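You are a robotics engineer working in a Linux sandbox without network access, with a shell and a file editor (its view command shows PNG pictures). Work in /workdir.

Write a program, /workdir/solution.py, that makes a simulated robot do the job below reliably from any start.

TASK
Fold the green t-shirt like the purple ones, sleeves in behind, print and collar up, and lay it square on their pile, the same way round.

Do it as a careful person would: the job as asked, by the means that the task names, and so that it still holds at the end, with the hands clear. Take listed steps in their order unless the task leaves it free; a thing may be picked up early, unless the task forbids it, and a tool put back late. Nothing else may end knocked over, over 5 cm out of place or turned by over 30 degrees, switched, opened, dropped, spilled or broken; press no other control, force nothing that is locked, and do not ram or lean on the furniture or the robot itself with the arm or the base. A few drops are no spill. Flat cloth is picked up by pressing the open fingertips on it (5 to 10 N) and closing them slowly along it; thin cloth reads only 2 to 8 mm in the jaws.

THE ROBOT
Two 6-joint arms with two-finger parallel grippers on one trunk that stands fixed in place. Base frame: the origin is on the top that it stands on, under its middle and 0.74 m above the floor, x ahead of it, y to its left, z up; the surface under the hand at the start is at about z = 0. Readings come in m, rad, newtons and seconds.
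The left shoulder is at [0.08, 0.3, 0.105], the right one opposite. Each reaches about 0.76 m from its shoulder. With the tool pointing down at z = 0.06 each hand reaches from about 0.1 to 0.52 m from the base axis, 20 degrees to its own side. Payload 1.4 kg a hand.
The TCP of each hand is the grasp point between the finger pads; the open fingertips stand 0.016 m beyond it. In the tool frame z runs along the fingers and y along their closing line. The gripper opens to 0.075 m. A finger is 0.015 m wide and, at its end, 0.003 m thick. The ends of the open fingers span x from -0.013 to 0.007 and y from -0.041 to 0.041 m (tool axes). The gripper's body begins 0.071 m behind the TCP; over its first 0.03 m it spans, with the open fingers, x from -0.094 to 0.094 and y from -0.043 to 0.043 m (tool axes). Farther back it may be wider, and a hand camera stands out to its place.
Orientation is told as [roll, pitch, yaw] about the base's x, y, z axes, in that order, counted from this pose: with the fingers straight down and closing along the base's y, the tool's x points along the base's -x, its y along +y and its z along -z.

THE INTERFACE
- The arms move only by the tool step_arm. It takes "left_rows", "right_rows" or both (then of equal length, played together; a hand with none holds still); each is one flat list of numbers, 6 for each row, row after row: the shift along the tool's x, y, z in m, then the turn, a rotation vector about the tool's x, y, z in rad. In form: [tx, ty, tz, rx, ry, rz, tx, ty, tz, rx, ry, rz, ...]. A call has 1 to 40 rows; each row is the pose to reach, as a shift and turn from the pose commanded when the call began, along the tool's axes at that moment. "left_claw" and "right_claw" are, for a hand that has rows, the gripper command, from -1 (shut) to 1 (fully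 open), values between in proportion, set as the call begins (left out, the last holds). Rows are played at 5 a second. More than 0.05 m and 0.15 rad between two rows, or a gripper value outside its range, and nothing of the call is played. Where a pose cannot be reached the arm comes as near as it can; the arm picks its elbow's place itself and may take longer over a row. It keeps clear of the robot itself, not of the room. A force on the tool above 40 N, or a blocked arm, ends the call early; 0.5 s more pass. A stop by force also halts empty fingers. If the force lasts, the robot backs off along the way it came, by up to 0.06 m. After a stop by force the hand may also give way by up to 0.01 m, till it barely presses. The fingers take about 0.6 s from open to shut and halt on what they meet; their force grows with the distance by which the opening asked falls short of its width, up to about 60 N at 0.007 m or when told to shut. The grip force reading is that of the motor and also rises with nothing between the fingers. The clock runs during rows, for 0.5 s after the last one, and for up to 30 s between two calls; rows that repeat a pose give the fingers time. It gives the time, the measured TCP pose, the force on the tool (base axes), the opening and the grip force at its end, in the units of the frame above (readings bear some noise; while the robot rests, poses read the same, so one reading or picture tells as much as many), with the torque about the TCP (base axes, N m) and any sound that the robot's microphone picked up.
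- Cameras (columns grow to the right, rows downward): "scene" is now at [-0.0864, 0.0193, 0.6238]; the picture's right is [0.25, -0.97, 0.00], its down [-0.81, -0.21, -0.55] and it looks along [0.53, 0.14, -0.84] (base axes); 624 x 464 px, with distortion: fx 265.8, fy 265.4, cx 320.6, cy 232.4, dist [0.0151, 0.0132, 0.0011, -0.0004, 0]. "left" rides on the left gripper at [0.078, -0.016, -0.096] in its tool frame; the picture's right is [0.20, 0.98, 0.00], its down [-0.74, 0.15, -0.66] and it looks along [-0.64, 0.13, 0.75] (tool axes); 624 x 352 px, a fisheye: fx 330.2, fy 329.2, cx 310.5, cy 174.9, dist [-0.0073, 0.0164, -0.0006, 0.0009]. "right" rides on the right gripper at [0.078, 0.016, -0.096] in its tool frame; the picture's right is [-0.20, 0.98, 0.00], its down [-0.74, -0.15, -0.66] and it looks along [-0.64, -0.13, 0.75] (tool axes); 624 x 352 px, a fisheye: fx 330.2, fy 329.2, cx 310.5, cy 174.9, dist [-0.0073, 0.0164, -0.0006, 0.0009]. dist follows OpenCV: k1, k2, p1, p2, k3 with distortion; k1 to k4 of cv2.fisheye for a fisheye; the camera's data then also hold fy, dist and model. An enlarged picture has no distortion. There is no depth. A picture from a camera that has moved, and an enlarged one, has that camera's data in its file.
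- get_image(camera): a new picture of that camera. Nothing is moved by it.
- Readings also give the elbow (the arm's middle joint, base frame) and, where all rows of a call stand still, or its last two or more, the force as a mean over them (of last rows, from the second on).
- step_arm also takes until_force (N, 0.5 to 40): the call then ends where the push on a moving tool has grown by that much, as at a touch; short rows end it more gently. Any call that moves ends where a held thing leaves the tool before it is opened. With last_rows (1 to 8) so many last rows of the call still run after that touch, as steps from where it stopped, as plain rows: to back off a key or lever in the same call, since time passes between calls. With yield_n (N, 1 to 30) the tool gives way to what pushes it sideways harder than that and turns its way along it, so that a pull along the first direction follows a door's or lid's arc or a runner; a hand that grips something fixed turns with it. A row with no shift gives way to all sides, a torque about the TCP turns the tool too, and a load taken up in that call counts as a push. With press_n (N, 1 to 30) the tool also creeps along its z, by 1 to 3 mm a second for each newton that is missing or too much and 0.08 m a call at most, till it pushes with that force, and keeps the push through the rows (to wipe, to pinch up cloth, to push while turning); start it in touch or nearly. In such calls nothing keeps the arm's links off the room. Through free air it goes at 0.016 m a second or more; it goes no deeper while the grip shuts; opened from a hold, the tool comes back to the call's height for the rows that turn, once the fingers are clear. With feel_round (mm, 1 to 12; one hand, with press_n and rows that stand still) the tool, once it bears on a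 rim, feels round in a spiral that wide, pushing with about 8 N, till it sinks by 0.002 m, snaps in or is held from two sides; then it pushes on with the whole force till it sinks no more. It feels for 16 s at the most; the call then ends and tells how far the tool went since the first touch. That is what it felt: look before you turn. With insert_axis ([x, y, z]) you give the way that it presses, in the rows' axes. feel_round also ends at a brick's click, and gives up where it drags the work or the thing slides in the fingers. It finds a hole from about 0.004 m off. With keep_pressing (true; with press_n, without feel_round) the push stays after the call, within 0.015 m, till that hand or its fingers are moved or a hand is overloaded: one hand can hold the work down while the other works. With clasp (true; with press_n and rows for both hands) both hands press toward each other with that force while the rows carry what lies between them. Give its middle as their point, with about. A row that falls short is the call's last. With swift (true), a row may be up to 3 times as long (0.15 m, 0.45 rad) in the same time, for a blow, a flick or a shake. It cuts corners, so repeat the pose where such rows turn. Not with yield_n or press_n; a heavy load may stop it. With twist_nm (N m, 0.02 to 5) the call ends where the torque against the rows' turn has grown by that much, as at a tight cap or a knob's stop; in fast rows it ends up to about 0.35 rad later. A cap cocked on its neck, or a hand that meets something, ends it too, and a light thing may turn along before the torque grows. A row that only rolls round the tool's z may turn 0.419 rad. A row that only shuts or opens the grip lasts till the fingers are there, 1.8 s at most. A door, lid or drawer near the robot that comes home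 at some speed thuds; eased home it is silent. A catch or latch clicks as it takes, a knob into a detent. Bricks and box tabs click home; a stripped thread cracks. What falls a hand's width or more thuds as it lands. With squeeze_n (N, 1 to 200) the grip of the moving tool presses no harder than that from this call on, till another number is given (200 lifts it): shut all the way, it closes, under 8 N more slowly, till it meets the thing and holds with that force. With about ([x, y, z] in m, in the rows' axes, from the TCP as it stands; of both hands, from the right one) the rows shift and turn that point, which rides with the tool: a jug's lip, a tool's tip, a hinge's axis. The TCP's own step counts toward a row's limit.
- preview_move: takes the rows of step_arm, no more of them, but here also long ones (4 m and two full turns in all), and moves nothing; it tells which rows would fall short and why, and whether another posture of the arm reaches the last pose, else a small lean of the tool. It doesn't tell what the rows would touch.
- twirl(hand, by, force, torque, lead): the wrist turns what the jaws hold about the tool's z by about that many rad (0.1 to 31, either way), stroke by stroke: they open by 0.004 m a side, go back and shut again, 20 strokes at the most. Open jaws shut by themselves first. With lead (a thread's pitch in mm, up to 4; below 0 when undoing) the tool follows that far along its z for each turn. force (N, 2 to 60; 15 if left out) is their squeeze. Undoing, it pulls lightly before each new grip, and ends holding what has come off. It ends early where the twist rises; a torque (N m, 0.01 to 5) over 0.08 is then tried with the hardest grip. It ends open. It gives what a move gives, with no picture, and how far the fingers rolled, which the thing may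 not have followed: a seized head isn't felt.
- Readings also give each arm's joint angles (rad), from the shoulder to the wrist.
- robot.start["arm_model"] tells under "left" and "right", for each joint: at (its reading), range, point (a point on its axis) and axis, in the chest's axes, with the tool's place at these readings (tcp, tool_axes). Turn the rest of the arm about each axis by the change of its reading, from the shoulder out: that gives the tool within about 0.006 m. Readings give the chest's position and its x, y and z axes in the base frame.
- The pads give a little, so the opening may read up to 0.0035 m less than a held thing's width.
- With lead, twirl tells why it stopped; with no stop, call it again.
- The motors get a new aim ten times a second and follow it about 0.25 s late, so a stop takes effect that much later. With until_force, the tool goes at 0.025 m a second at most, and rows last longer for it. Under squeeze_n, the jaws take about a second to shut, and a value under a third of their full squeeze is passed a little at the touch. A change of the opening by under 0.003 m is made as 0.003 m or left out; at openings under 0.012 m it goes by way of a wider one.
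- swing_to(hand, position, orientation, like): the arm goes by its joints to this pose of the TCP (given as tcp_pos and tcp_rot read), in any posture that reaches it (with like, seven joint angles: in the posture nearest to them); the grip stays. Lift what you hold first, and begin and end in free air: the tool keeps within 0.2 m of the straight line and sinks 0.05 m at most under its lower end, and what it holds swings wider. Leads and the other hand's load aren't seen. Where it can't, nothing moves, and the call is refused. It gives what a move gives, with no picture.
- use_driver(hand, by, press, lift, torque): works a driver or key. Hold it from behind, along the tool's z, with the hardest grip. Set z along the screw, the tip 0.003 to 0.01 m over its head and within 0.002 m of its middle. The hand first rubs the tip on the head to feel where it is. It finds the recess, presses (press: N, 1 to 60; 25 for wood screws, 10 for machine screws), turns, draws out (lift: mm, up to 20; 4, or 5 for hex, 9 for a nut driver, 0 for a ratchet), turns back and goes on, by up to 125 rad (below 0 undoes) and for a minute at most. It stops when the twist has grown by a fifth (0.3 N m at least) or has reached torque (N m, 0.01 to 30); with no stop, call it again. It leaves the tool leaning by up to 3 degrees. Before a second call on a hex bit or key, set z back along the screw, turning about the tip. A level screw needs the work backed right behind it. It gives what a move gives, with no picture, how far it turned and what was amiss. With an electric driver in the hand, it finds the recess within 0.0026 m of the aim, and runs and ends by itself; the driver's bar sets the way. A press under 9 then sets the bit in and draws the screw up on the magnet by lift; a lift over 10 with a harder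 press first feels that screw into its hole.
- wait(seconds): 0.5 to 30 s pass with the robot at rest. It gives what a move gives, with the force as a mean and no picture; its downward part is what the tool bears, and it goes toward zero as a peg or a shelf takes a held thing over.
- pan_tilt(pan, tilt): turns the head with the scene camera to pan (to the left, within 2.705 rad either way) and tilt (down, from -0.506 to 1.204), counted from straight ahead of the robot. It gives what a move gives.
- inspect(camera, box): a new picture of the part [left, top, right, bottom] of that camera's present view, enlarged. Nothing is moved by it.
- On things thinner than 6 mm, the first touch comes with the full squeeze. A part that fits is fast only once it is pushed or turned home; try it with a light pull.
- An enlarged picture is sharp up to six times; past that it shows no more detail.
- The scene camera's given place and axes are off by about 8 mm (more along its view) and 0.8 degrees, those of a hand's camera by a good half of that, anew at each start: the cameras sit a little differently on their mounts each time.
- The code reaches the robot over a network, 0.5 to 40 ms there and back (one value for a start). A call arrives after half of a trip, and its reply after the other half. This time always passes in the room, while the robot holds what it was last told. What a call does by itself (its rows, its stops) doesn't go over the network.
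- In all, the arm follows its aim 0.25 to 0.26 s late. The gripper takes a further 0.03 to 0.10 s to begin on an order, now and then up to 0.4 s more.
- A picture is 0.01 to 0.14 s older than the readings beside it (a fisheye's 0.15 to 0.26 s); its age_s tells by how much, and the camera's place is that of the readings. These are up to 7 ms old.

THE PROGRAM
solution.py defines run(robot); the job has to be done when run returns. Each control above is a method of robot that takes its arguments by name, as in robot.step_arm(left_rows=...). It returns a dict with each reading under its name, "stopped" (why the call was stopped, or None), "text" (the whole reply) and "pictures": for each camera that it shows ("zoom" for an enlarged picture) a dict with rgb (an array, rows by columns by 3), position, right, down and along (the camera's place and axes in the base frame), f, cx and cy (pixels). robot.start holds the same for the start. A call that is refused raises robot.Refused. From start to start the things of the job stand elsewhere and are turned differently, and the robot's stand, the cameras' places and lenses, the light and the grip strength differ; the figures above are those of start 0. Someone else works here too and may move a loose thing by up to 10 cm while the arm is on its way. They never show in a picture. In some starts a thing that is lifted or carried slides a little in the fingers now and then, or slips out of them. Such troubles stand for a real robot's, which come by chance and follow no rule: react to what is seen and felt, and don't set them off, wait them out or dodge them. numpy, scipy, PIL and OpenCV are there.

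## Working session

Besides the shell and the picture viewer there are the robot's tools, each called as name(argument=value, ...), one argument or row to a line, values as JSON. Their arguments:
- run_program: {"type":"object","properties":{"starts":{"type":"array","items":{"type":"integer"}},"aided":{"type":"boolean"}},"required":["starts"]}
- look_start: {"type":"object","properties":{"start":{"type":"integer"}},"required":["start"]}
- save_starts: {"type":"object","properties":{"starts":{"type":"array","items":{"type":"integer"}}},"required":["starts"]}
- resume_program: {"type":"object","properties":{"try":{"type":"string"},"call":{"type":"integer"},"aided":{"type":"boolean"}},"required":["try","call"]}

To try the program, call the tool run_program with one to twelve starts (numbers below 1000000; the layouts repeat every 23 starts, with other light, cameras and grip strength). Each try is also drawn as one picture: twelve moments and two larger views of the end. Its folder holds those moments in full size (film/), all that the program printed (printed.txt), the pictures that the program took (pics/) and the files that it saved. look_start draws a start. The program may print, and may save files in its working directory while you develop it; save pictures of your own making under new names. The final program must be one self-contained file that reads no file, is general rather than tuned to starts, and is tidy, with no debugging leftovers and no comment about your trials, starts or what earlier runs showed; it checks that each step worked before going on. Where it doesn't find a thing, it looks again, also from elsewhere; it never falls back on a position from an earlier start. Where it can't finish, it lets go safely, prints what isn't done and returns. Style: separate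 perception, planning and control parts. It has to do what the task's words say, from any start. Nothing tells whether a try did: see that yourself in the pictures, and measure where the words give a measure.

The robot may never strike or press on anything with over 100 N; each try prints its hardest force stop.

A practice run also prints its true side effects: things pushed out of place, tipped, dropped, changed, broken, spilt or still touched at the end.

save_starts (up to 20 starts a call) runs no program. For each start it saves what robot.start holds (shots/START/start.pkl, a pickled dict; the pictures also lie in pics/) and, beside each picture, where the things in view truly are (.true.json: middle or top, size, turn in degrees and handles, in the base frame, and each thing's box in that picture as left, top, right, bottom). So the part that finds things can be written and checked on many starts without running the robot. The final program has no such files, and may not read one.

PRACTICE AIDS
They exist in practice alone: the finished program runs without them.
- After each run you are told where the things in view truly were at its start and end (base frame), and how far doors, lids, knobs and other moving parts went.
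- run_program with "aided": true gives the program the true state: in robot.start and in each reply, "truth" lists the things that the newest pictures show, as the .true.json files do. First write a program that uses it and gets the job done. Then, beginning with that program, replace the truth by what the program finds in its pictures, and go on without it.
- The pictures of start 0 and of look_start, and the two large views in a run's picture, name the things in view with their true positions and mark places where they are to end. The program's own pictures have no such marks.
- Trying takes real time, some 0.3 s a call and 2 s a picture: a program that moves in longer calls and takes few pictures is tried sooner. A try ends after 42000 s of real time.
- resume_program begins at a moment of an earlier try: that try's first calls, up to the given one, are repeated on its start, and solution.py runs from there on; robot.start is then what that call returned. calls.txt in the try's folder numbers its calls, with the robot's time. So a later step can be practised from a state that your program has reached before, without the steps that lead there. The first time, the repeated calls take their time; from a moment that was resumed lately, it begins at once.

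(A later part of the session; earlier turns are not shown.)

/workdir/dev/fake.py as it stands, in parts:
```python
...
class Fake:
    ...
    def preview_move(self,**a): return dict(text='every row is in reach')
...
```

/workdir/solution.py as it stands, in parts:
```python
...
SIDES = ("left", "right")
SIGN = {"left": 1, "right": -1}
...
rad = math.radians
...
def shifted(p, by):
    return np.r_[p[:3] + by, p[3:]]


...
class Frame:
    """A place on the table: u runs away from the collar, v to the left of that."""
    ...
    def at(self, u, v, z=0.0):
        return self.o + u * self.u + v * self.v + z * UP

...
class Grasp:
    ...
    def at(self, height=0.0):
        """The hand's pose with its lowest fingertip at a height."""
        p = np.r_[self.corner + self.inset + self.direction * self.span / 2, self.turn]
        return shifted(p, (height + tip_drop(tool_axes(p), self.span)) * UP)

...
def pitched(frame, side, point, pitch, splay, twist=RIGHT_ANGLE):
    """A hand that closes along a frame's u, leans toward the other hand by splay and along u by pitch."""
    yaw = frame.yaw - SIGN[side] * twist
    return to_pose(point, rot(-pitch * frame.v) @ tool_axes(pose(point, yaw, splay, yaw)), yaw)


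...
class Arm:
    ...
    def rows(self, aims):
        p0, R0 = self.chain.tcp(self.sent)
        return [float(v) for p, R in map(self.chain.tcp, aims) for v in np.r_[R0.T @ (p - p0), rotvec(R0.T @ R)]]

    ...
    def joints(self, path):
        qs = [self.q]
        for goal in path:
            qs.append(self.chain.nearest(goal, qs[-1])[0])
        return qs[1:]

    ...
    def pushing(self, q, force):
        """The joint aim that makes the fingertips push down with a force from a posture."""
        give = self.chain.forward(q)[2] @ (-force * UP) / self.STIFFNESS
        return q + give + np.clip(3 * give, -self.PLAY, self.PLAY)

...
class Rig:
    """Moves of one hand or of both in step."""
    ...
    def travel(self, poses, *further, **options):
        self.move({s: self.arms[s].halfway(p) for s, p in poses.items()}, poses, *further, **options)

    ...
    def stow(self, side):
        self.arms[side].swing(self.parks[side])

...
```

run_program(
  starts=[3043,3040,3023,3024,3025,3026,3027,3028,3029,3030,3031,3032],
)

```text
start 3043: the program ran to its end; ended at 295 s after 235 calls; force stops 0; side effects: none; picture: runs/089_start3043/film.png
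truly, at the start (base frame, m): green t-shirt middle [0.304, 0.017, 0.002], its own corners (two of the hem, then the upper outer ends) [[0.573, 0.187, 0.002], [0.555, -0.177, 0.003], [0.164, -0.251, 0.003], [0.191, 0.298, 0.003]], the middle of its top edge [0.081, 0.028, 0.002], 100% lying open; folded purple t-shirt middle [0.362, 0.417, 0.031], turned 87.0 degrees; folded purple t-shirt middle [0.356, 0.411, 0.01], turned 84.0 degrees
truly, at the end (base frame, m): green t-shirt middle [0.375, 0.417, 0.053], its own corners (two of the hem, then the upper outer ends) [[0.274, 0.381, 0.053], [0.26, 0.47, 0.052], [0.354, 0.395, 0.052], [0.417, 0.371, 0.047]], the middle of its top edge [0.259, 0.429, 0.054], 28% lying open; folded purple t-shirt middle [0.361, 0.415, 0.031], turned 87.0 degrees; folded purple t-shirt middle [0.355, 0.41, 0.01], turned 84.0 degrees
The green shirt lies folded on the pile.

start 3040: the program ran to its end; ended at 354 s after 286 calls; force stops 0; side effects: none; picture: runs/089_start3040/film.png
truly, at the start (base frame, m): green t-shirt middle [0.305, -0.035, 0.002], its own corners (two of the hem, then the upper outer ends) [[0.567, 0.145, 0.002], [0.563, -0.219, 0.003], [0.176, -0.308, 0.003], [0.181, 0.241, 0.003]], the middle of its top edge [0.081, -0.033, 0.002], 100% lying open; folded purple t-shirt middle [0.379, 0.356, 0.031], turned 83.0 degrees; folded purple t-shirt middle [0.372, 0.35, 0.01], turned 80.0 degrees
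truly, at the end (base frame, m): green t-shirt middle [0.369, 0.353, 0.053], its own corners (two of the hem, then the upper outer ends) [[0.285, 0.349, 0.054], [0.295, 0.397, 0.049], [0.354, 0.311, 0.059], [0.371, 0.323, 0.046]], the middle of its top edge [0.251, 0.357, 0.03], 27% lying open; folded purple t-shirt middle [0.378, 0.355, 0.031], turned 83.0 degrees; folded purple t-shirt middle [0.371, 0.35, 0.01], turned 80.0 degrees
The green shirt lies folded on the pile.

start 3023: the program ran to its end; ended at 421 s after 282 calls; force stops 0; side effects: none; picture: runs/089_start3023/film.png
truly, at the start (base frame, m): green t-shirt middle [0.361, -0.329, 0.002], its own corners (two of the hem, then the upper outer ends) [[0.568, -0.088, 0.002], [0.658, -0.442, 0.003], [0.306, -0.626, 0.003], [0.171, -0.094, 0.003]], the middle of its top edge [0.144, -0.384, 0.002], 100% lying open; folded purple t-shirt middle [0.367, 0.058, 0.031], turned 113.0 degrees; folded purple t-shirt middle [0.364, 0.05, 0.01], turned 110.0 degrees
truly, at the end (base frame, m): green t-shirt middle [0.355, 0.055, 0.053], its own corners (two of the hem, then the upper outer ends) [[0.27, -0.001, 0.053], [0.254, 0.047, 0.051], [0.341, 0.033, 0.047], [0.406, 0.041, 0.054]], the middle of its top edge [0.252, 0.01, 0.046], 27% lying open
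The green shirt lies folded on the pile.

start 3024: the program ran to its end; ended at 279 s after 221 calls; force stops 0; side effects: none; picture: runs/089_start3024/film.png
truly, at the start (base frame, m): green t-shirt middle [0.325, -0.034, 0.002], its own corners (two of the hem, then the upper outer ends) [[0.572, 0.165, 0.002], [0.597, -0.199, 0.003], [0.217, -0.317, 0.003], [0.18, 0.231, 0.003]], the middle of its top edge [0.102, -0.05, 0.002], 100% lying open; folded purple t-shirt middle [0.433, 0.299, 0.031], turned 100.0 degrees; folded purple t-shirt middle [0.428, 0.291, 0.01], turned 97.0 degrees
truly, at the end (base frame, m): green t-shirt middle [0.441, 0.298, 0.054], its own corners (two of the hem, then the upper outer ends) [[0.352, 0.266, 0.05], [0.344, 0.317, 0.052], [0.419, 0.248, 0.065], [0.485, 0.285, 0.046]], the middle of its top edge [0.323, 0.274, 0.046], 27% lying open; folded purple t-shirt middle [0.432, 0.298, 0.031], turned 100.0 degrees; folded purple t-shirt middle [0.428, 0.291, 0.01], turned 97.0 degrees
The green shirt lies folded on the pile.

start 3025: the program ran to its end; ended at 351 s after 280 calls; force stops 0; side effects: none; picture: runs/089_start3025/film.png
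truly, at the start (base frame, m): green t-shirt middle [0.311, -0.006, 0.002], its own corners (two of the hem, then the upper outer ends) [[0.564, 0.186, 0.002], [0.577, -0.179, 0.003], [0.193, -0.284, 0.003], [0.174, 0.265, 0.003]], the middle of its top edge [0.087, -0.013, 0.002], 100% lying open; folded purple t-shirt middle [0.402, 0.392, 0.031], turned 112.0 degrees; folded purple t-shirt middle [0.399, 0.384, 0.01], turned 109.0 degrees
truly, at the end (base frame, m): green t-shirt middle [0.328, 0.03, 0.015], its own corners (two of the hem, then the upper outer ends) [[0.241, -0.043, 0.009], [0.224, 0.017, 0.011], [0.359, 0.045, 0.043], [0.334, -0.009, 0.017]], the middle of its top edge [0.339, 0.142, 0.031], 31% lying open; folded purple t-shirt middle [0.402, 0.392, 0.031], turned 112.0 degrees; folded purple t-shirt middle [0.399, 0.384, 0.01], turned 109.0 degrees
Not done: lay it on the pile; pat it smooth; square it on the pile (a hand fell short of its place).

start 3026: the program ran to its end; ended at 295 s after 235 calls; force stops 0; side effects: none; picture: runs/089_start3026/film.png
truly, at the start (base frame, m): green t-shirt middle [0.308, 0.03, 0.002], its own corners (two of the hem, then the upper outer ends) [[0.578, 0.198, 0.002], [0.557, -0.167, 0.003], [0.166, -0.237, 0.003], [0.197, 0.311, 0.003]], the middle of its top edge [0.084, 0.043, 0.002], 100% lying open; folded purple t-shirt middle [0.431, 0.39, 0.031], turned 88.0 degrees; folded purple t-shirt middle [0.425, 0.384, 0.01], turned 86.0 degrees
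truly, at the end (base frame, m): green t-shirt middle [0.442, 0.387, 0.053], its own corners (two of the hem, then the upper outer ends) [[0.345, 0.361, 0.05], [0.35, 0.433, 0.05], [0.423, 0.36, 0.046], [0.478, 0.368, 0.046]], the middle of its top edge [0.323, 0.386, 0.05], 28% lying open; folded purple t-shirt middle [0.429, 0.389, 0.031], turned 88.0 degrees; folded purple t-shirt middle [0.424, 0.383, 0.01], turned 85.0 degrees
The green shirt lies folded on the pile.

start 3027: the program ran to its end; ended at 295 s after 242 calls; force stops 0; side effects: none; picture: runs/089_start3027/film.png
truly, at the start (base frame, m): green t-shirt middle [0.299, -0.026, 0.002], its own corners (two of the hem, then the upper outer ends) [[0.553, 0.164, 0.002], [0.564, -0.201, 0.003], [0.18, -0.304, 0.003], [0.164, 0.245, 0.003]], the middle of its top edge [0.075, -0.033, 0.002], 100% lying open; folded purple t-shirt middle [0.387, 0.357, 0.031], turned 102.0 degrees; folded purple t-shirt middle [0.383, 0.35, 0.01], turned 99.0 degrees
truly, at the end (base frame, m): green t-shirt middle [0.396, 0.354, 0.053], its own corners (two of the hem, then the upper outer ends) [[0.309, 0.311, 0.05], [0.293, 0.372, 0.05], [0.378, 0.311, 0.059], [0.439, 0.345, 0.056]], the middle of its top edge [0.28, 0.331, 0.049], 28% lying open; folded purple t-shirt middle [0.387, 0.356, 0.031], turned 102.0 degrees; folded purple t-shirt middle [0.383, 0.349, 0.01], turned 99.0 degrees
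The green shirt lies folded on the pile.

start 3028: the program ran to its end; ended at 295 s after 229 calls; force stops 0; side effects: none; picture: runs/089_start3028/film.png
truly, at the start (base frame, m): green t-shirt middle [0.317, 0.042, 0.002], its own corners (two of the hem, then the upper outer ends) [[0.59, 0.204, 0.002], [0.562, -0.16, 0.003], [0.169, -0.222, 0.003], [0.211, 0.326, 0.003]], the middle of its top edge [0.094, 0.059, 0.002], 100% lying open; folded purple t-shirt middle [0.465, 0.418, 0.031], turned 78.0 degrees; folded purple t-shirt middle [0.458, 0.413, 0.01], turned 75.0 degrees
truly, at the end (base frame, m): green t-shirt middle [0.465, 0.418, 0.054], its own corners (two of the hem, then the upper outer ends) [[0.365, 0.418, 0.053], [0.386, 0.479, 0.052], [0.424, 0.384, 0.057], [0.505, 0.404, 0.046]], the middle of its top edge [0.353, 0.438, 0.058], 27% lying open; folded purple t-shirt middle [0.465, 0.418, 0.031], turned 78.0 degrees; folded purple t-shirt middle [0.458, 0.413, 0.01], turned 75.0 degrees
The green shirt lies folded on the pile.

start 3029: the program ran to its end; ended at 309 s after 235 calls; force stops 0; side effects: none; picture: runs/089_start3029/film.png
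truly, at the start (base frame, m): green t-shirt middle [0.317, 0.002, 0.002], its own corners (two of the hem, then the upper outer ends) [[0.586, 0.171, 0.002], [0.567, -0.193, 0.003], [0.176, -0.265, 0.003], [0.205, 0.283, 0.003]], the middle of its top edge [0.094, 0.014, 0.002], 100% lying open; folded purple t-shirt middle [0.467, 0.372, 0.031], turned 82.0 degrees; folded purple t-shirt middle [0.46, 0.367, 0.01], turned 80.0 degrees
truly, at the end (base frame, m): green t-shirt middle [0.474, 0.376, 0.053], its own corners (two of the hem, then the upper outer ends) [[0.378, 0.37, 0.05], [0.391, 0.418, 0.048], [0.446, 0.334, 0.067], [0.501, 0.337, 0.046]], the middle of its top edge [0.36, 0.394, 0.047], 26% lying open; folded purple t-shirt middle [0.466, 0.371, 0.031], turned 82.0 degrees; folded purple t-shirt middle [0.459, 0.366, 0.01], turned 79.0 degrees
The green shirt lies folded on the pile.

start 3030: the program ran to its end; ended at 297 s after 233 calls; force stops 0; side effects: none; picture: runs/089_start3030/film.png
truly, at the start (base frame, m): green t-shirt middle [0.316, -0.007, 0.002], its own corners (two of the hem, then the upper outer ends) [[0.558, 0.199, 0.002], [0.592, -0.164, 0.003], [0.216, -0.292, 0.003], [0.164, 0.255, 0.003]], the middle of its top edge [0.093, -0.028, 0.002], 100% lying open; folded purple t-shirt middle [0.415, 0.347, 0.031], turned 90.0 degrees; folded purple t-shirt middle [0.409, 0.341, 0.01], turned 87.0 degrees
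truly, at the end (base frame, m): green t-shirt middle [0.42, 0.341, 0.053], its own corners (two of the hem, then the upper outer ends) [[0.324, 0.312, 0.055], [0.335, 0.363, 0.05], [0.392, 0.307, 0.055], [0.463, 0.321, 0.046]], the middle of its top edge [0.307, 0.333, 0.043], 27% lying open; folded purple t-shirt middle [0.415, 0.347, 0.031], turned 90.0 degrees; folded purple t-shirt middle [0.409, 0.341, 0.01], turned 87.0 degrees
The green shirt lies folded on the pile.

start 3031: the program ran to its end; ended at 304 s after 234 calls; force stops 0; side effects: none; picture: runs/089_start3031/film.png
truly, at the start (base frame, m): green t-shirt middle [0.31, 0.05, 0.002], its own corners (two of the hem, then the upper outer ends) [[0.587, 0.204, 0.002], [0.549, -0.159, 0.003], [0.155, -0.21, 0.003], [0.212, 0.336, 0.003]], the middle of its top edge [0.087, 0.073, 0.002], 100% lying open; folded purple t-shirt middle [0.392, 0.434, 0.031], turned 90.0 degrees; folded purple t-shirt middle [0.387, 0.427, 0.01], turned 88.0 degrees
truly, at the end (base frame, m): green t-shirt middle [0.401, 0.434, 0.052], its own corners (two of the hem, then the upper outer ends) [[0.29, 0.392, 0.05], [0.314, 0.486, 0.05], [0.376, 0.4, 0.051], [0.433, 0.426, 0.047]], the middle of its top edge [0.284, 0.429, 0.046], 28% lying open; folded purple t-shirt middle [0.393, 0.434, 0.031], turned 90.0 degrees; folded purple t-shirt middle [0.387, 0.427, 0.01], turned 88.0 degrees
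The green shirt lies folded on the pile.

start 3032: the program ran to its end; ended at 314 s after 248 calls; force stops 0; side effects: none; picture: runs/089_start3032/film.png
truly, at the start (base frame, m): green t-shirt middle [0.311, -0.022, 0.002], its own corners (two of the hem, then the upper outer ends) [[0.581, 0.146, 0.002], [0.561, -0.219, 0.003], [0.169, -0.289, 0.003], [0.199, 0.259, 0.003]], the middle of its top edge [0.088, -0.01, 0.002], 100% lying open; folded purple t-shirt middle [0.456, 0.347, 0.031], turned 79.0 degrees; folded purple t-shirt middle [0.45, 0.342, 0.01], turned 76.0 degrees
truly, at the end (base frame, m): green t-shirt middle [0.463, 0.349, 0.052], its own corners (two of the hem, then the upper outer ends) [[0.351, 0.345, 0.05], [0.381, 0.419, 0.05], [0.43, 0.32, 0.062], [0.495, 0.313, 0.046]], the middle of its top edge [0.349, 0.375, 0.049], 28% lying open; folded purple t-shirt middle [0.456, 0.347, 0.031], turned 79.0 degrees; folded purple t-shirt middle [0.45, 0.342, 0.01], turned 76.0 degrees
The green shirt lies folded on the pile.
```

```bash
cd /workdir/dev; python3 fin.py 4 310 089; python3 x12.py 089; python3 x8.py 089; for s in 3025 3040; do awk '{d=$2-p; p=$2; if ($1>140) printf "%s%s%.1f ", ($1%10==0?"["$1"]":""), substr($4,1,2), d}' ../runs/089_start$s/calls.txt; echo; ls ../runs/089_start$s/pics/*.png | xargs -n1 basename | sed 's/.png//' | tail -40 | tr '\n' ' '; echo; done; cat sel.py
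```

```text
3023 - [90 3 -2] => [-21 0] -1deg [-6 9] off 25 out 12 over 24 crease 0.0
3024 [119 1 -8] [118 1 -6] => [4 0] 1deg [-1 -3] off 6 out 10 over 6 crease 0.0
3025 not on pile
3026 [121 0 -4] [119 -1 -1] => [5 -2] 0deg [-5 7] off 9 out 13 over 9 crease 0.0
3027 [118 -3 -4] [117 -4 -2] => [5 -2] -1deg [2 8] off 8 out 10 over 12 crease 0.0
3028 [109 1 2] [107 0 4] => [-1 2] -1deg [-7 -3] off 7 out 9 over 5 crease 0.0
3029 [114 16 -16] [116 9 -5] [116 7 -1] [115 7 1] => [3 7] 1deg [-4 -6] off 12 out 12 over 8 crease 0.3
3030 [113 -9 -5] [113 -4 -10] [111 -4 -11] => [0 -4] 3deg [-2 3] off 12 out 10 over 11 crease 0.0
3031 [119 19 -30] [116 8 -14] [116 1 -5] [116 0 -4] => [5 2] -1deg [-4 5] off 9 out 9 over 8 crease 0.0
3032 [116 14 -15] [116 8 -5] [116 3 4] [115 2 4] => [3 6] -3deg [-3 7] off 14 out 14 over 13 crease 0.0
3040 [103 -1 -3] [101 -3 -2] => [-15 -7] 3deg [3 -7] off 22 out 10 over 23 crease 0.0
3043 [116 -12 5] [116 2 -16] [115 0 -13] => [7 2] 1deg [-9 14] off 15 out 11 over 14 crease 0.0
089 3023 [236, 212] 21 [100, 86] 60 [64, 59, 59, 64, 68, 73, 65]
089 3024 [227, 196] 11 [90, 87] 53 [65, 53, 53, 56, 59, 66, 56]
089 3025 [230, 210] 10 [93, 97] -5 [7, -8, -4, -5, -6, -6, 5]
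089 3025 [224, 209] 5 [91, 97] -3 [12, -4, -3, -5, -3, -3, 7]
089 3026 [228, 204] 11 [100, 94] 50 [59, 53, 50, 50, 49, 50, 66]
089 3027 [234, 209] 15 [93, 94] 54 [62, 55, 53, 54, 58, 58, 57]
089 3028 [232, 200] 21 [96, 93] 56 [71, 62, 57, 55, 55, 58, 57]
089 3029 [225, 191] 12 [88, 83] 57 [71, 75, 70, 61, 57, 57, 55]
089 3030 [229, 204] 12 [84, 90] 47 [59, 48, 46, 50, 56, 62, 59]
089 3031 [228, 206] 12 [102, 97] 57 [70, 72, 72, 65, 58, 56, 61]
089 3032 [230, 204] 16 [95, 90] 64 [66, 71, 69, 69, 67, 63, 63]
089 3040 [239, 205] 15 [93, 89] 46 [59, 52, 48, 45, 44, 49, 55]
089 3040 [235, 208] 13 [90, 96] 54 [63, 54, 53, 59, 63, 68, 57]
089 3043 [233, 207] 22 [97, 98] 50 [60, 52, 49, 49, 52, 58, 66]
in0.0 st2.7 st0.8 st1.8 st3.6 in0.0 in0.1 st5.5 st1.2 [150]st1.3 st1.4 st1.1 st3.8 st1.2 st3.2 in0.0 st3.9 st0.9 st1.2 [160]st1.1 st1.2 st3.8 st1.1 st3.0 in0.0 in0.2 in0.1 in0.1 st3.8 [170]st1.0 st1.3 st0.9 st1.2 ge0.0 st1.4 st1.5 st1.2 st1.7 sw1.6 [180]sw0.8 in0.0 in0.2 in0.1 in0.2 in0.1 st4.0 st1.2 st1.1 st1.0 [190]st1.1 ge0.1 st1.8 st1.4 st1.3 st1.7 st5.0 st1.1 st1.2 st1.1 [200]st1.2 ge0.0 st1.1 st0.7 st1.2 st0.9 st1.2 ge0.0 st1.3 st0.7 [210]st5.8 st1.8 sw1.5 sw2.0 in0.0 in0.2 in0.1 in0.1 in0.1 st4.0 [220]st1.0 st1.1 st1.0 st1.1 ge0.1 st1.3 st1.4 st1.3 st1.6 st4.7 [230]st1.0 st1.2 st0.9 st1.2 ge0.0 st1.0 st0.7 st1.2 st0.9 st1.2 [240]ge0.0 st1.3 st1.3 st0.8 st1.8 st1.7 sw1.5 sw2.0 in0.0 in0.2 [250]in0.1 in0.1 in0.2 st4.3 st1.0 st1.2 st0.9 st1.1 ge0.1 st1.4 [260]st1.3 st1.3 st1.6 st4.9 st0.9 st1.2 st0.9 st1.2 ge0.0 st1.0 [270]st0.9 st1.1 st1.0 st1.2 ge0.0 st1.3 st0.7 st5.8 st1.4 sw1.5 [280]sw2.0 
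144_zoom 145_zoom 146_zoom 147_zoom 148_zoom 158_left 159_right 164_zoom 170_zoom 171_zoom 182_zoom 192_zoom 193_zoom 194_zoom 195_zoom 202_right 210_zoom 211_zoom 212_zoom 213_zoom 214_zoom 220_right 231_left 238_left 246_zoom 247_zoom 248_zoom 249_zoom 250_zoom 256_right 267_left 274_left 282_zoom 283_zoom 284_zoom 285_zoom 286_zoom 293_right 304_left 310_left 
in0.1 in0.0 st5.0 pr0.0 pr0.1 st2.1 st0.9 st1.2 st0.9 [150]st1.1 ge0.0 ge0.0 st1.9 st1.3 st4.1 in0.0 st2.8 st1.3 st2.1 [160]st3.4 in0.0 in0.1 st5.5 st1.5 st1.3 st1.3 st1.1 st3.8 st1.3 [170]st3.0 in0.0 st4.0 st1.0 st1.1 st1.1 st1.1 st4.0 st1.3 st3.0 [180]in0.0 in0.1 in0.1 in0.1 st4.4 st1.0 st1.1 st0.9 st1.1 ge0.0 [190]st1.9 st1.8 st1.3 st1.6 st4.4 st0.9 st1.1 st1.0 st1.1 ge0.0 [200]st1.3 st1.4 st1.3 st1.4 in0.0 in0.1 st1.1 st1.3 st1.9 st1.3 [210]st1.0 sw1.6 sw1.9 in0.0 in0.2 in0.1 in0.1 in0.1 st4.0 st0.9 [220]st1.1 st1.0 st1.1 ge0.0 st1.8 st1.9 st1.3 st1.5 st4.6 st0.9 [230]st1.1 st0.9 st1.2 ge0.0 st0.9 st0.8 st1.1 st1.0 st1.1 ge0.0 [240]st1.3 st1.9 st1.3 st1.3 in0.0 in0.1 st2.5 wa1.5 pr0.1 st3.7 [250]st1.2 st2.9 in0.0 pr0.1 st0.7 st1.3 st2.1 st2.1 st3.6 in0.0 [260]st1.8 st1.4 st1.1 st1.3 st1.3 st1.1 st1.0 st1.3 st1.1 st1.1 [270]st1.5 st1.1 st0.9 st1.3 st1.2 st1.1 st1.3 st1.1 st0.9 st1.4 [280]st1.1 st1.1 st1.3 st1.2 st2.5 in0.0 in0.1 
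125_zoom 134_right 142_zoom 143_zoom 144_zoom 152_left 159_zoom 160_zoom 161_zoom 162_zoom 163_zoom 164_zoom 174_left 175_right 180_zoom 186_zoom 187_zoom 198_zoom 208_zoom 209_zoom 210_zoom 211_zoom 218_right 229_left 234_zoom 235_zoom 244_zoom 245_zoom 246_zoom 247_zoom 248_zoom 255_right 266_left 272_left 277_zoom 278_zoom 286_zoom 293_zoom 321_zoom 322_zoom 
"""sel.py cols w run_start:n,n,n ... : chosen pictures; zooms are cropped round the green"""
import sys,glob,cv2,numpy as np
cols,W=int(sys.argv[1]),int(sys.argv[2]); H=int(W*0.75); ims=[]
for a in sys.argv[3:]:
    r,ns=a.split(':'); r,s=r.split('/'); d=sorted(glob.glob('/workdir/runs/%s_*%s'%(r,s)))[-1]
    for n in ns.split(','):
        f=glob.glob(d+'/pics/%03d_*.png'%int(n))[0]; im=cv2.imread(f)
        if 'zoom' in f:
            x=cv2.GaussianBlur(im,(0,0),1).astype(float); t=x.sum(2)+15
            m=((x[...,1]-x[...,2])/t>0.07)&((x[...,1]-x[...,0])/t>0.03)
            bx,by,w,h=cv2.boundingRect(cv2.morphologyEx(m.astype('u1'),2,np.ones((7,7)))); k=min(W/w,H/h)/1.12
        else: bx,by,w,h=78,0,468,352; k=W/w
        o=cv2.warpAffine(im,np.array([[k,0,W/2-(bx+w/2)*k],[0,k,H/2-(by+h/2)*k]]),(W,H),flags=cv2.INTER_CUBIC)
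        t=s+' '+n; cv2.putText(o,t,(4,14),0,0.45,(0,0,0),3); cv2.putText(o,t,(4,14),0,0.45,(0,255,255),1); ims.append(o)
while len(ims)%cols: ims.append(np.zeros_like(ims[0]))
cv2.imwrite('/workdir/pics/m.png',np.vstack([np.hstack(ims[i:i+cols]) for i in range(0,len(ims),cols)]))
```

View /workdir/pics/m.png

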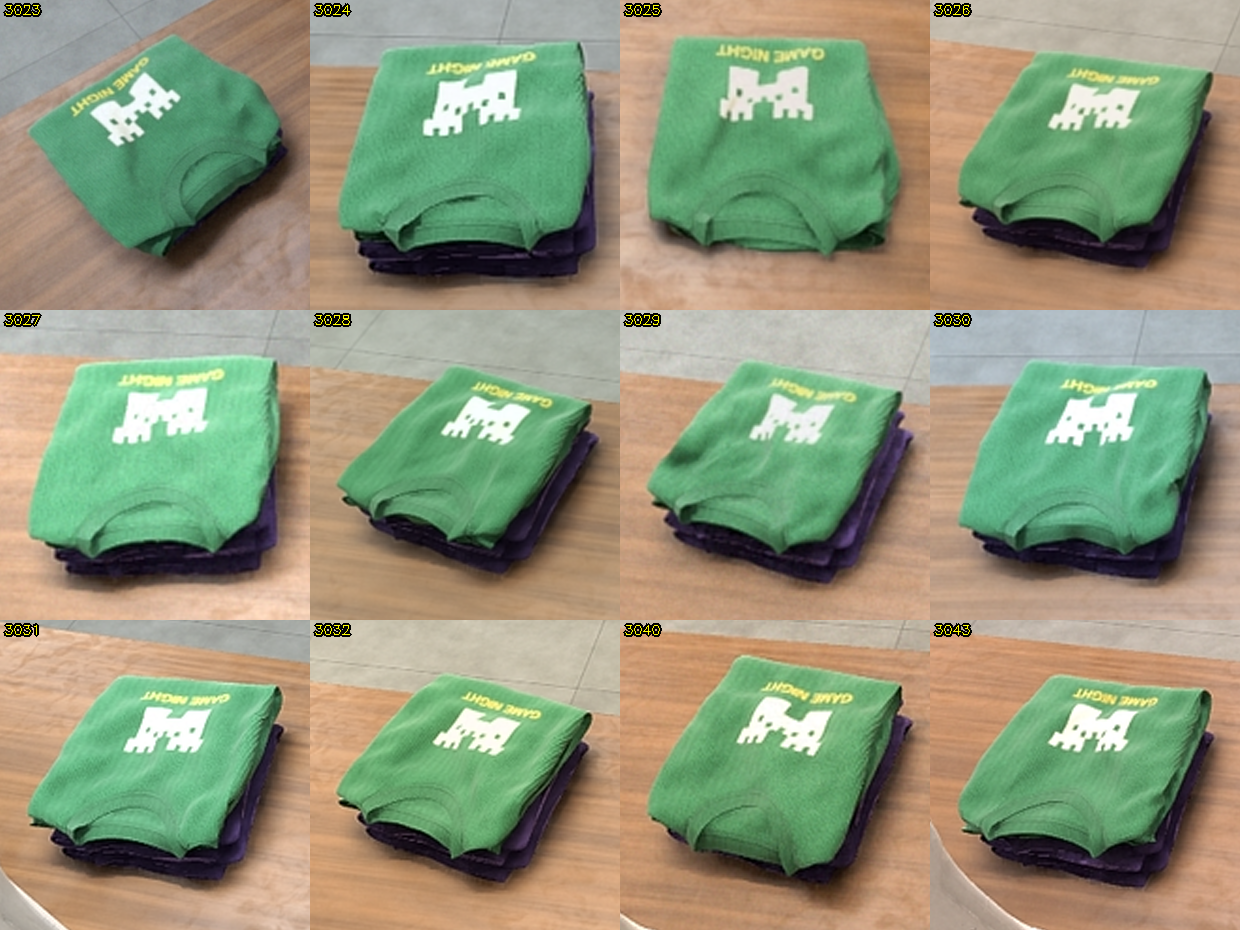

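```bash
cd /workdir/dev; ls ../runs/089_start3023/pics/*.png | xargs -n1 basename | sed 's/.png//' | tail -12 | tr '\n' ' '; sed -n '/^def find_far_end/,/^class /p' src/2_perception.py | head -40; sed -n '/^class HeadCamera/,$p' src/2_perception.py
```

```text
236_zoom 237_zoom 244_right 250_right 261_left 267_left 272_zoom 273_zoom 281_zoom 289_zoom 316_zoom 317_zoom def find_far_end(green, pile, width):
    """Where the middle of a packet's far end lies on the pile; a hand may hide one of its sides."""
    ends, laid = ends_of(green, pile), Shape(green, pile)
    end = np.median(ends[ends > ends[-1] - 0.03])
    if end < pile.length / 4:
        raise Trouble("the shirt's far end doesn't show")
    left, right = (np.median([laid.side(end - back, sign) for back in (0.04, 0.06, 0.08)]) for sign in (1, -1))
    log("DRAPED", mm([end, left, right, width]))  #D
    hidden = width - left - right
    return end, (left - right + (hidden > 0.025) * math.copysign(hidden, right - left)) / 2


class ShirtGauge:
class HeadCamera:
    """The scene camera, with the error of its mount worked out from the shirt's shape."""
    TABLE = ((-0.05, 0.8), (-0.85, 0.85))
    SPREAD = np.r_[0.008, 0.008, 0.012, [0.012] * 3, 0.05, 0.05, 0.1]  # of its place and turn, and of the shirt's

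    def __init__(self, robot, pan):
        self.robot, self.error = robot, np.zeros(6)
        robot.pan_tilt(pan=pan, tilt=1.0)
        self.whole = robot.get_image(camera="scene")["pictures"]["scene"]
        view = TopView(self.whole, self.TABLE, cell=0.003)
        cloth = np.vstack([view.outline(mask) for mask in view.masks.values()])
        self.area = np.c_[cloth.min(axis=0) - 0.1, cloth.max(axis=0) + 0.1]

    def picture(self):
        """An enlarged picture of the work area, with the camera's data corrected."""
        px = project(self.whole, np.array([[x, y, 0] for x in self.area[0] for y in self.area[1]]))
        px = np.clip(px, 0, np.array(self.whole["rgb"].shape[1::-1]) - 1)
        reply = self.robot.inspect(camera="scene", box=[int(v) for v in np.r_[px.min(axis=0), px.max(axis=0)]])
        looked(reply)  #D
        pic = reply["pictures"]["zoom"]
        return placed(pic, pic["position"] + self.error[:3], rot(self.error[3:]) @ axes_of(pic))

    def learn(self, gauge, frame):
        pic = self.picture()
        rays = edge_rays(pic)

        def misfit(x):
            shirt = Frame(frame.at(*x[6:8]), frame.yaw + x[8])
            return gauge.misfit(shirt, rays, pic["position"] + x[:3], rot(x[3:6]) @ axes_of(pic))

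        self.error = calibrate(misfit, self.SPREAD)[:6]
        log("EYE", self.error.round(5).tolist())  #D

    def view(self, z=CLOTH):
        return TopView(self.picture(), self.area, z)

    def views(self, *heights):
        pic = self.picture()
        return [TopView(pic, self.area, z) for z in heights]

    def green(self, low, high):
        """The places that green cloth covers, if its sides stand between two heights."""
        lower, upper = self.views(low, high)
        return lower.xy[lower.masks["green"] & upper.masks["green"]]

    def box(self, colour, low, high):
        """A folded shirt whose sides stand between two heights."""
        lower, upper = self.views(low, high)
        mask, white = upper.garment(colour)
        if white.sum() * upper.cell ** 2 < 0.0008:
            raise Trouble(f"the {colour} shirt's print doesn't show")
        box = Box(lower.outline(lower.garment(colour)[0] & mask), np.median(upper.xy[white], axis=0))
        log("BOX", colour, mm(box.o[:2]), "yaw %.1f" % math.degrees(box.yaw), mm(box.size), "out", mm(box.sticks_out), "logo", mm(box.logo))  #D
        return box


class HandCamera:
    """A hand's camera; its views of the fingertips and of the flat shirt give its own errors and those of its arm."""
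    # of the joints' readings, of the fingertips' place at the start, and of the camera's place and turn
    SPREAD = np.r_[0.02, 0.005, 0.005, [0.06] * 3, 0.012, 0.012, 0.004, [0.005] * 3, [0.008] * 3]

    def __init__(self, robot, arm):
        self.robot, self.arm = robot, arm
        pic = robot.start["pictures"][arm.side]
        self.place, self.axes, self.error = (pic["position"] - arm.pos) @ arm.R, arm.R.T @ axes_of(pic), np.zeros(6)

    def riding(self, tip, R, error):
        """The camera's place and axes for a pose of the hand."""
        return tip + R @ (self.place + error[:3]), R @ self.axes @ rot(error[3:])

    def picture(self):
        arm = self.arm
        pic = self.robot.get_image(camera=arm.side)["pictures"][arm.side]
        log("WRIST", where(), arm.side)  #D
        return dict(placed(pic, *self.riding(arm.pos, arm.R, self.error)), q=arm.q, gap=arm.gap)

    def too_low(self):
        """Whether the hand leans so far that its camera sees the table edge-on."""
        return self.riding(self.arm.pos, self.arm.R, self.error)[0][2] < 0.05

    def view(self, height):
        """The cloth round the fingertips, on the plane at a height above them."""
        arm = self.arm
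        area = np.c_[arm.pos[:2] - 0.09, arm.pos[:2] + 0.09]
        return TopView(self.picture(), area, arm.pos[2] - tip_drop(arm.R, arm.gap) + height, cell=0.001)

    def pixels(self, pic, points, error):
        """Where a picture shows points that ride with the hand."""
        return project(placed(pic, *self.riding(np.zeros(3), np.eye(3), error)), points)

    def fingertips(self, pics):
        """The fingertips in the hand's axes and as pixels, from two pictures with different openings."""
        light = [cv2.GaussianBlur(np.log(np.sum(pic["rgb"], axis=2) + 20.0), (0, 0), 1.0) for pic in pics]
        change = light[1] - light[0] - np.median(light[1] - light[0])
        found = []
        for pic, darker in zip(pics, (change, -change)):
            for sign in (-1, 1):
                tip = np.array([0.01, sign * (pic["gap"] / 2 + 0.0015), 0.0])
                x, y = self.pixels(pic, tip, np.zeros(6)).astype(int) - (36, 40)
                patch = darker[y:y + 90, x:x + 72]
                with suppress(Trouble):
                    finger = largest(patch > max(0.15, 0.45 * np.percentile(patch, 97)))[:, 0]
                    top = finger[:, 1].min()
                    found.append(np.r_[tip, x + finger[finger[:, 1] <= top + 3, 0].mean(), y + top])
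        return np.split(np.reshape(found, (-1, 5)), [3], axis=1)

    def learn(self, gauge, frame, finger_pics, shirt_pics):
        chain, (tips, px) = self.arm.chain, self.fingertips(finger_pics)
        views = [(pic["q"], edge_rays(pic)) for pic in shirt_pics]

        def arm_error(x):
            return np.r_[x[:6], x[6:9] + chain.tip - chain.forward(chain.at, np.r_[x[:6], 0, 0, 0])[0]]

        def misfit(x):
            error = arm_error(x)
            edges = [gauge.misfit(frame, rays, *self.riding(*chain.forward(q, error)[:2], x[9:])) for q, rays in views]
            return np.concatenate(edges + [(self.pixels(finger_pics[0], tips, x[9:]) - px).ravel() / 2] * 10)

        x = calibrate(misfit, self.SPREAD)
        chain.error, self.error = arm_error(x), x[9:]
```

```bash
cd /workdir/dev; python3 sel.py 4 310 089/3025:193,202,211,220,231,238,247,267,274,283,304,310
```

```text
(no output)
```

View /workdir/pics/m.png

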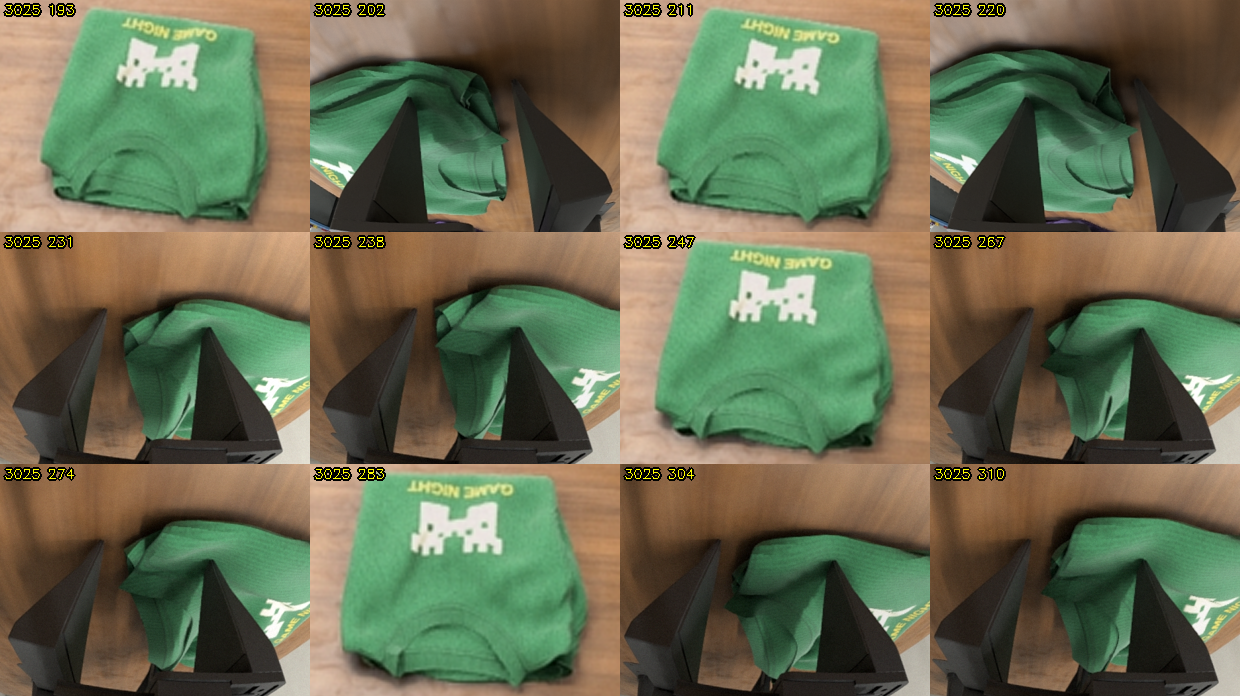

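View /workdir/runs/089_start3025/film.png

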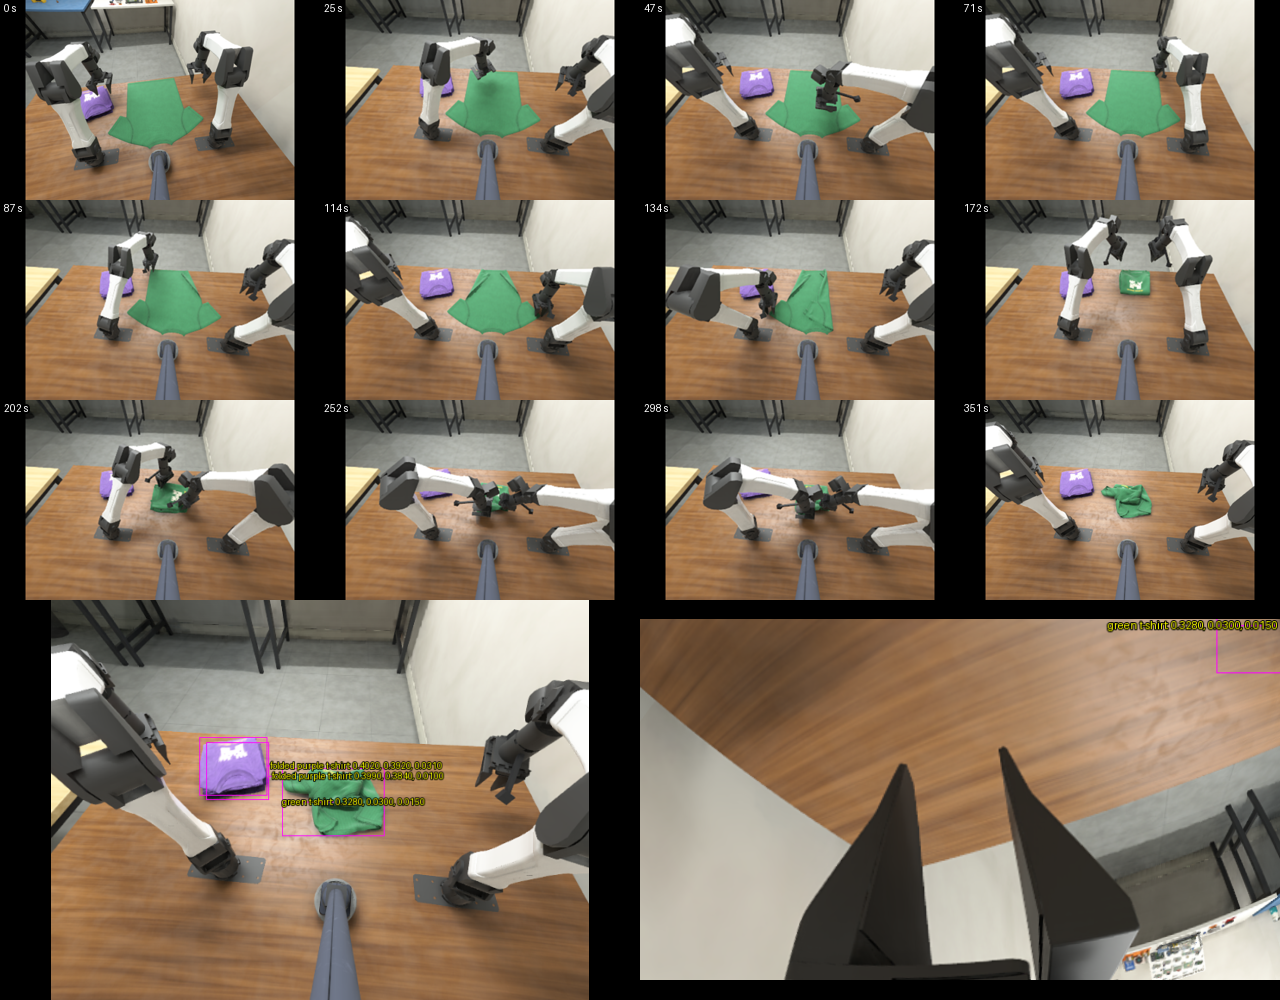

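```bash
cd /workdir/dev; grep -H 'held thing' ../runs/*/log.txt | grep 't=' | cut -c9-130
cat > e23.py <<'E'

def run(robot):
    rig = Rig(robot); arms = rig.arms
    for s in SIDES: rig.stow(s)
    P = Frame(np.array([0.27, 0.0]), 0)
    for s in SIDES[::-1]: rig.travel({s: pitched(P, s, P.at(0, SIGN[s] * 0.16, 0.08), 0.12, 0.4)}, gap=0.02)
    for yaw in (0, 0.15, -0.15):
        P = Frame(np.array([0.27, 0.0]), yaw); out = []
        for name, (pl, sl, zl, *tw), (pr, sr, zr), push in (("now", (0.12, 0.15, 0.004), (0.12, 0.6, 0.016), 7), ("a", (0.12, 0.15, 0.004), (0.12, 0.7, 0.018), 7), ("b", (0.12, 0.15, 0.004), (0.12, 0.8, 0.02), 7),
                ("c", (0.12, 0.25, 0.004), (0.12, 0.6, 0.016), 7), ("d", (0.12, 0.22, 0.004), (0.12, 0.7, 0.018), 7), ("above", (0.12, 0.15, 0.045), (0.12, 0.6, 0.016), 0), ("above.7", (0.12, 0.15, 0.045), (0.12, 0.7, 0.018), 0),
                ("hoist", (0.12, 0.25, 0.06), (0.12, 0.5, 0.06), 0), ("hoist2", (0.12, 0.25, 0.06), (0.12, 0.65, 0.06), 0), ("lean", (0.6, 0.25, 0.26), (0.6, 0.55, 0.27), 0), ("lean2", (0.6, 0.25, 0.26), (0.6, 0.65, 0.27), 0),
                ("steep", (1.2, 0.3, 0.26), (1.2, 0.85, 0.27), 0), ("flat", (0.5, 0.12, 0.065, rad(70)), (0.85, 0.85, 0.065), 0)):
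            lo, hi = 0.02, 0.084
            for _ in range(6):
                h = (lo + hi) / 2
                k = {"left": pitched(P, "left", P.at(0, h, zl), pl, sl, *tw), "right": pitched(P, "right", P.at(0, -h, zr), pr, sr)}
                aims = {s: arms[s].joints([shifted(k[s], 0.04 * SIGN[s] * P.v), k[s]]) for s in SIDES}
                if push: aims["left"] = [arms["left"].pushing(q, push) for q in aims["left"]]
                if "fall short" in robot.preview_move(**{s + "_rows": arms[s].rows(aims[s]) for s in SIDES})["text"]: lo = h
                else: hi = h
            out.append("%s %d" % (name, hi * 1000))
        print(yaw, *out)
E
cat old/final089.py e23.py > ../solution.py; grep -h 'SPAN' ../runs/0[678]*/log.txt | awk -F'[][,]' '$2<0{printf "%s ", $4}'
```

```text
011_start0/log.txt:hem t=40.5 stopped in row 5 (left hand): the held thing left the tool; the commanded pose is now the me
011_start3/log.txt:half t=76.4 stopped in row 21 (right hand): the held thing left the tool; the commanded pose is now the
014_start0/log.txt:page up t=114.2 stopped in row 4 (right hand): the held thing left the tool; the commanded pose is now 
016_start6/log.txt:lift t=112.4 stopped in row 10 (right hand): the held thing left the tool; the commanded pose is now th
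020_start0/log.txt:hem t=71.1 stopped in row 5 (left hand): the held thing left the tool; the commanded pose is now the me
020_start2/log.txt:raise t=97.7 stopped in row 4 (right hand): the held thing left the tool; the commanded pose is now the
023_start37/log.txt:  fold_side fold_side t=76.7 stopped in row 5 (left hand): the held thing left the tool; the commanded
070_start2007/log.txt:  fold_flap fold_flap t=91.9 stopped in row 6 (left hand): the held thing left the tool; the command
077_start2023/log.txt:  lift_test shut t=234.8 stopped in row 3 (left hand): the held thing left the tool; the commanded p
 62  75  79  76  67  84  76  83  78  72 
```

run_program(
  starts=[3025],
  aided=true,
)

```text
start 3025: the program ran to its end; ended at 21 s after 238 calls; force stops 0; side effects: none; picture: runs/090_start3025/film.png
truly, at the start (base frame, m): green t-shirt middle [0.311, -0.006, 0.002], its own corners (two of the hem, then the upper outer ends) [[0.564, 0.186, 0.002], [0.577, -0.179, 0.003], [0.193, -0.284, 0.003], [0.174, 0.265, 0.003]], the middle of its top edge [0.087, -0.013, 0.002], 100% lying open; folded purple t-shirt middle [0.402, 0.392, 0.031], turned 112.0 degrees; folded purple t-shirt middle [0.399, 0.384, 0.01], turned 109.0 degrees
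truly, at the end (base frame, m): green t-shirt middle [0.311, -0.006, 0.002], its own corners (two of the hem, then the upper outer ends) [[0.564, 0.186, 0.002], [0.577, -0.179, 0.003], [0.193, -0.284, 0.003], [0.174, 0.265, 0.003]], the middle of its top edge [0.087, -0.013, 0.002], 100% lying open; folded purple t-shirt middle [0.399, 0.384, 0.01], turned 109.0 degrees; folded purple t-shirt middle [0.402, 0.392, 0.031], turned 112.0 degrees
0 now 56 a 43 b 47 c 32 d 34 above 54 above.7 36 hoist 53 hoist2 38 lean 36 lean2 25 steep 20 flat 20
0.15 now 52 a 56 b 43 c 47 d 48 above 47 above.7 38 hoist 46 hoist2 31 lean 40 lean2 29 steep 20 flat 30
-0.15 now 40 a 36 b 32 c 38 d 27 above 48 above.7 39 hoist 44 hoist2 40 lean 43 lean2 41 steep 20 flat 20
```

```bash
cd /workdir/dev; cp old/final089.py ../solution.py; ls ../runs/083_start3000/pics/*.png | xargs -n1 basename | sed 's/.png//' | tail -7 | tr '\n' ' '; N=$(ls ../runs/083_start3000/pics/*zoom.png | tail -3 | xargs -n1 basename | cut -c1-3 | paste -sd,); python3 sel.py 4 310 089/3023:237,273,281,289 089/3040:248,278,286,293 083/3000:$N
```

```text
255_right 266_left 271_zoom 272_zoom 279_zoom 284_zoom 312_zoom 
```

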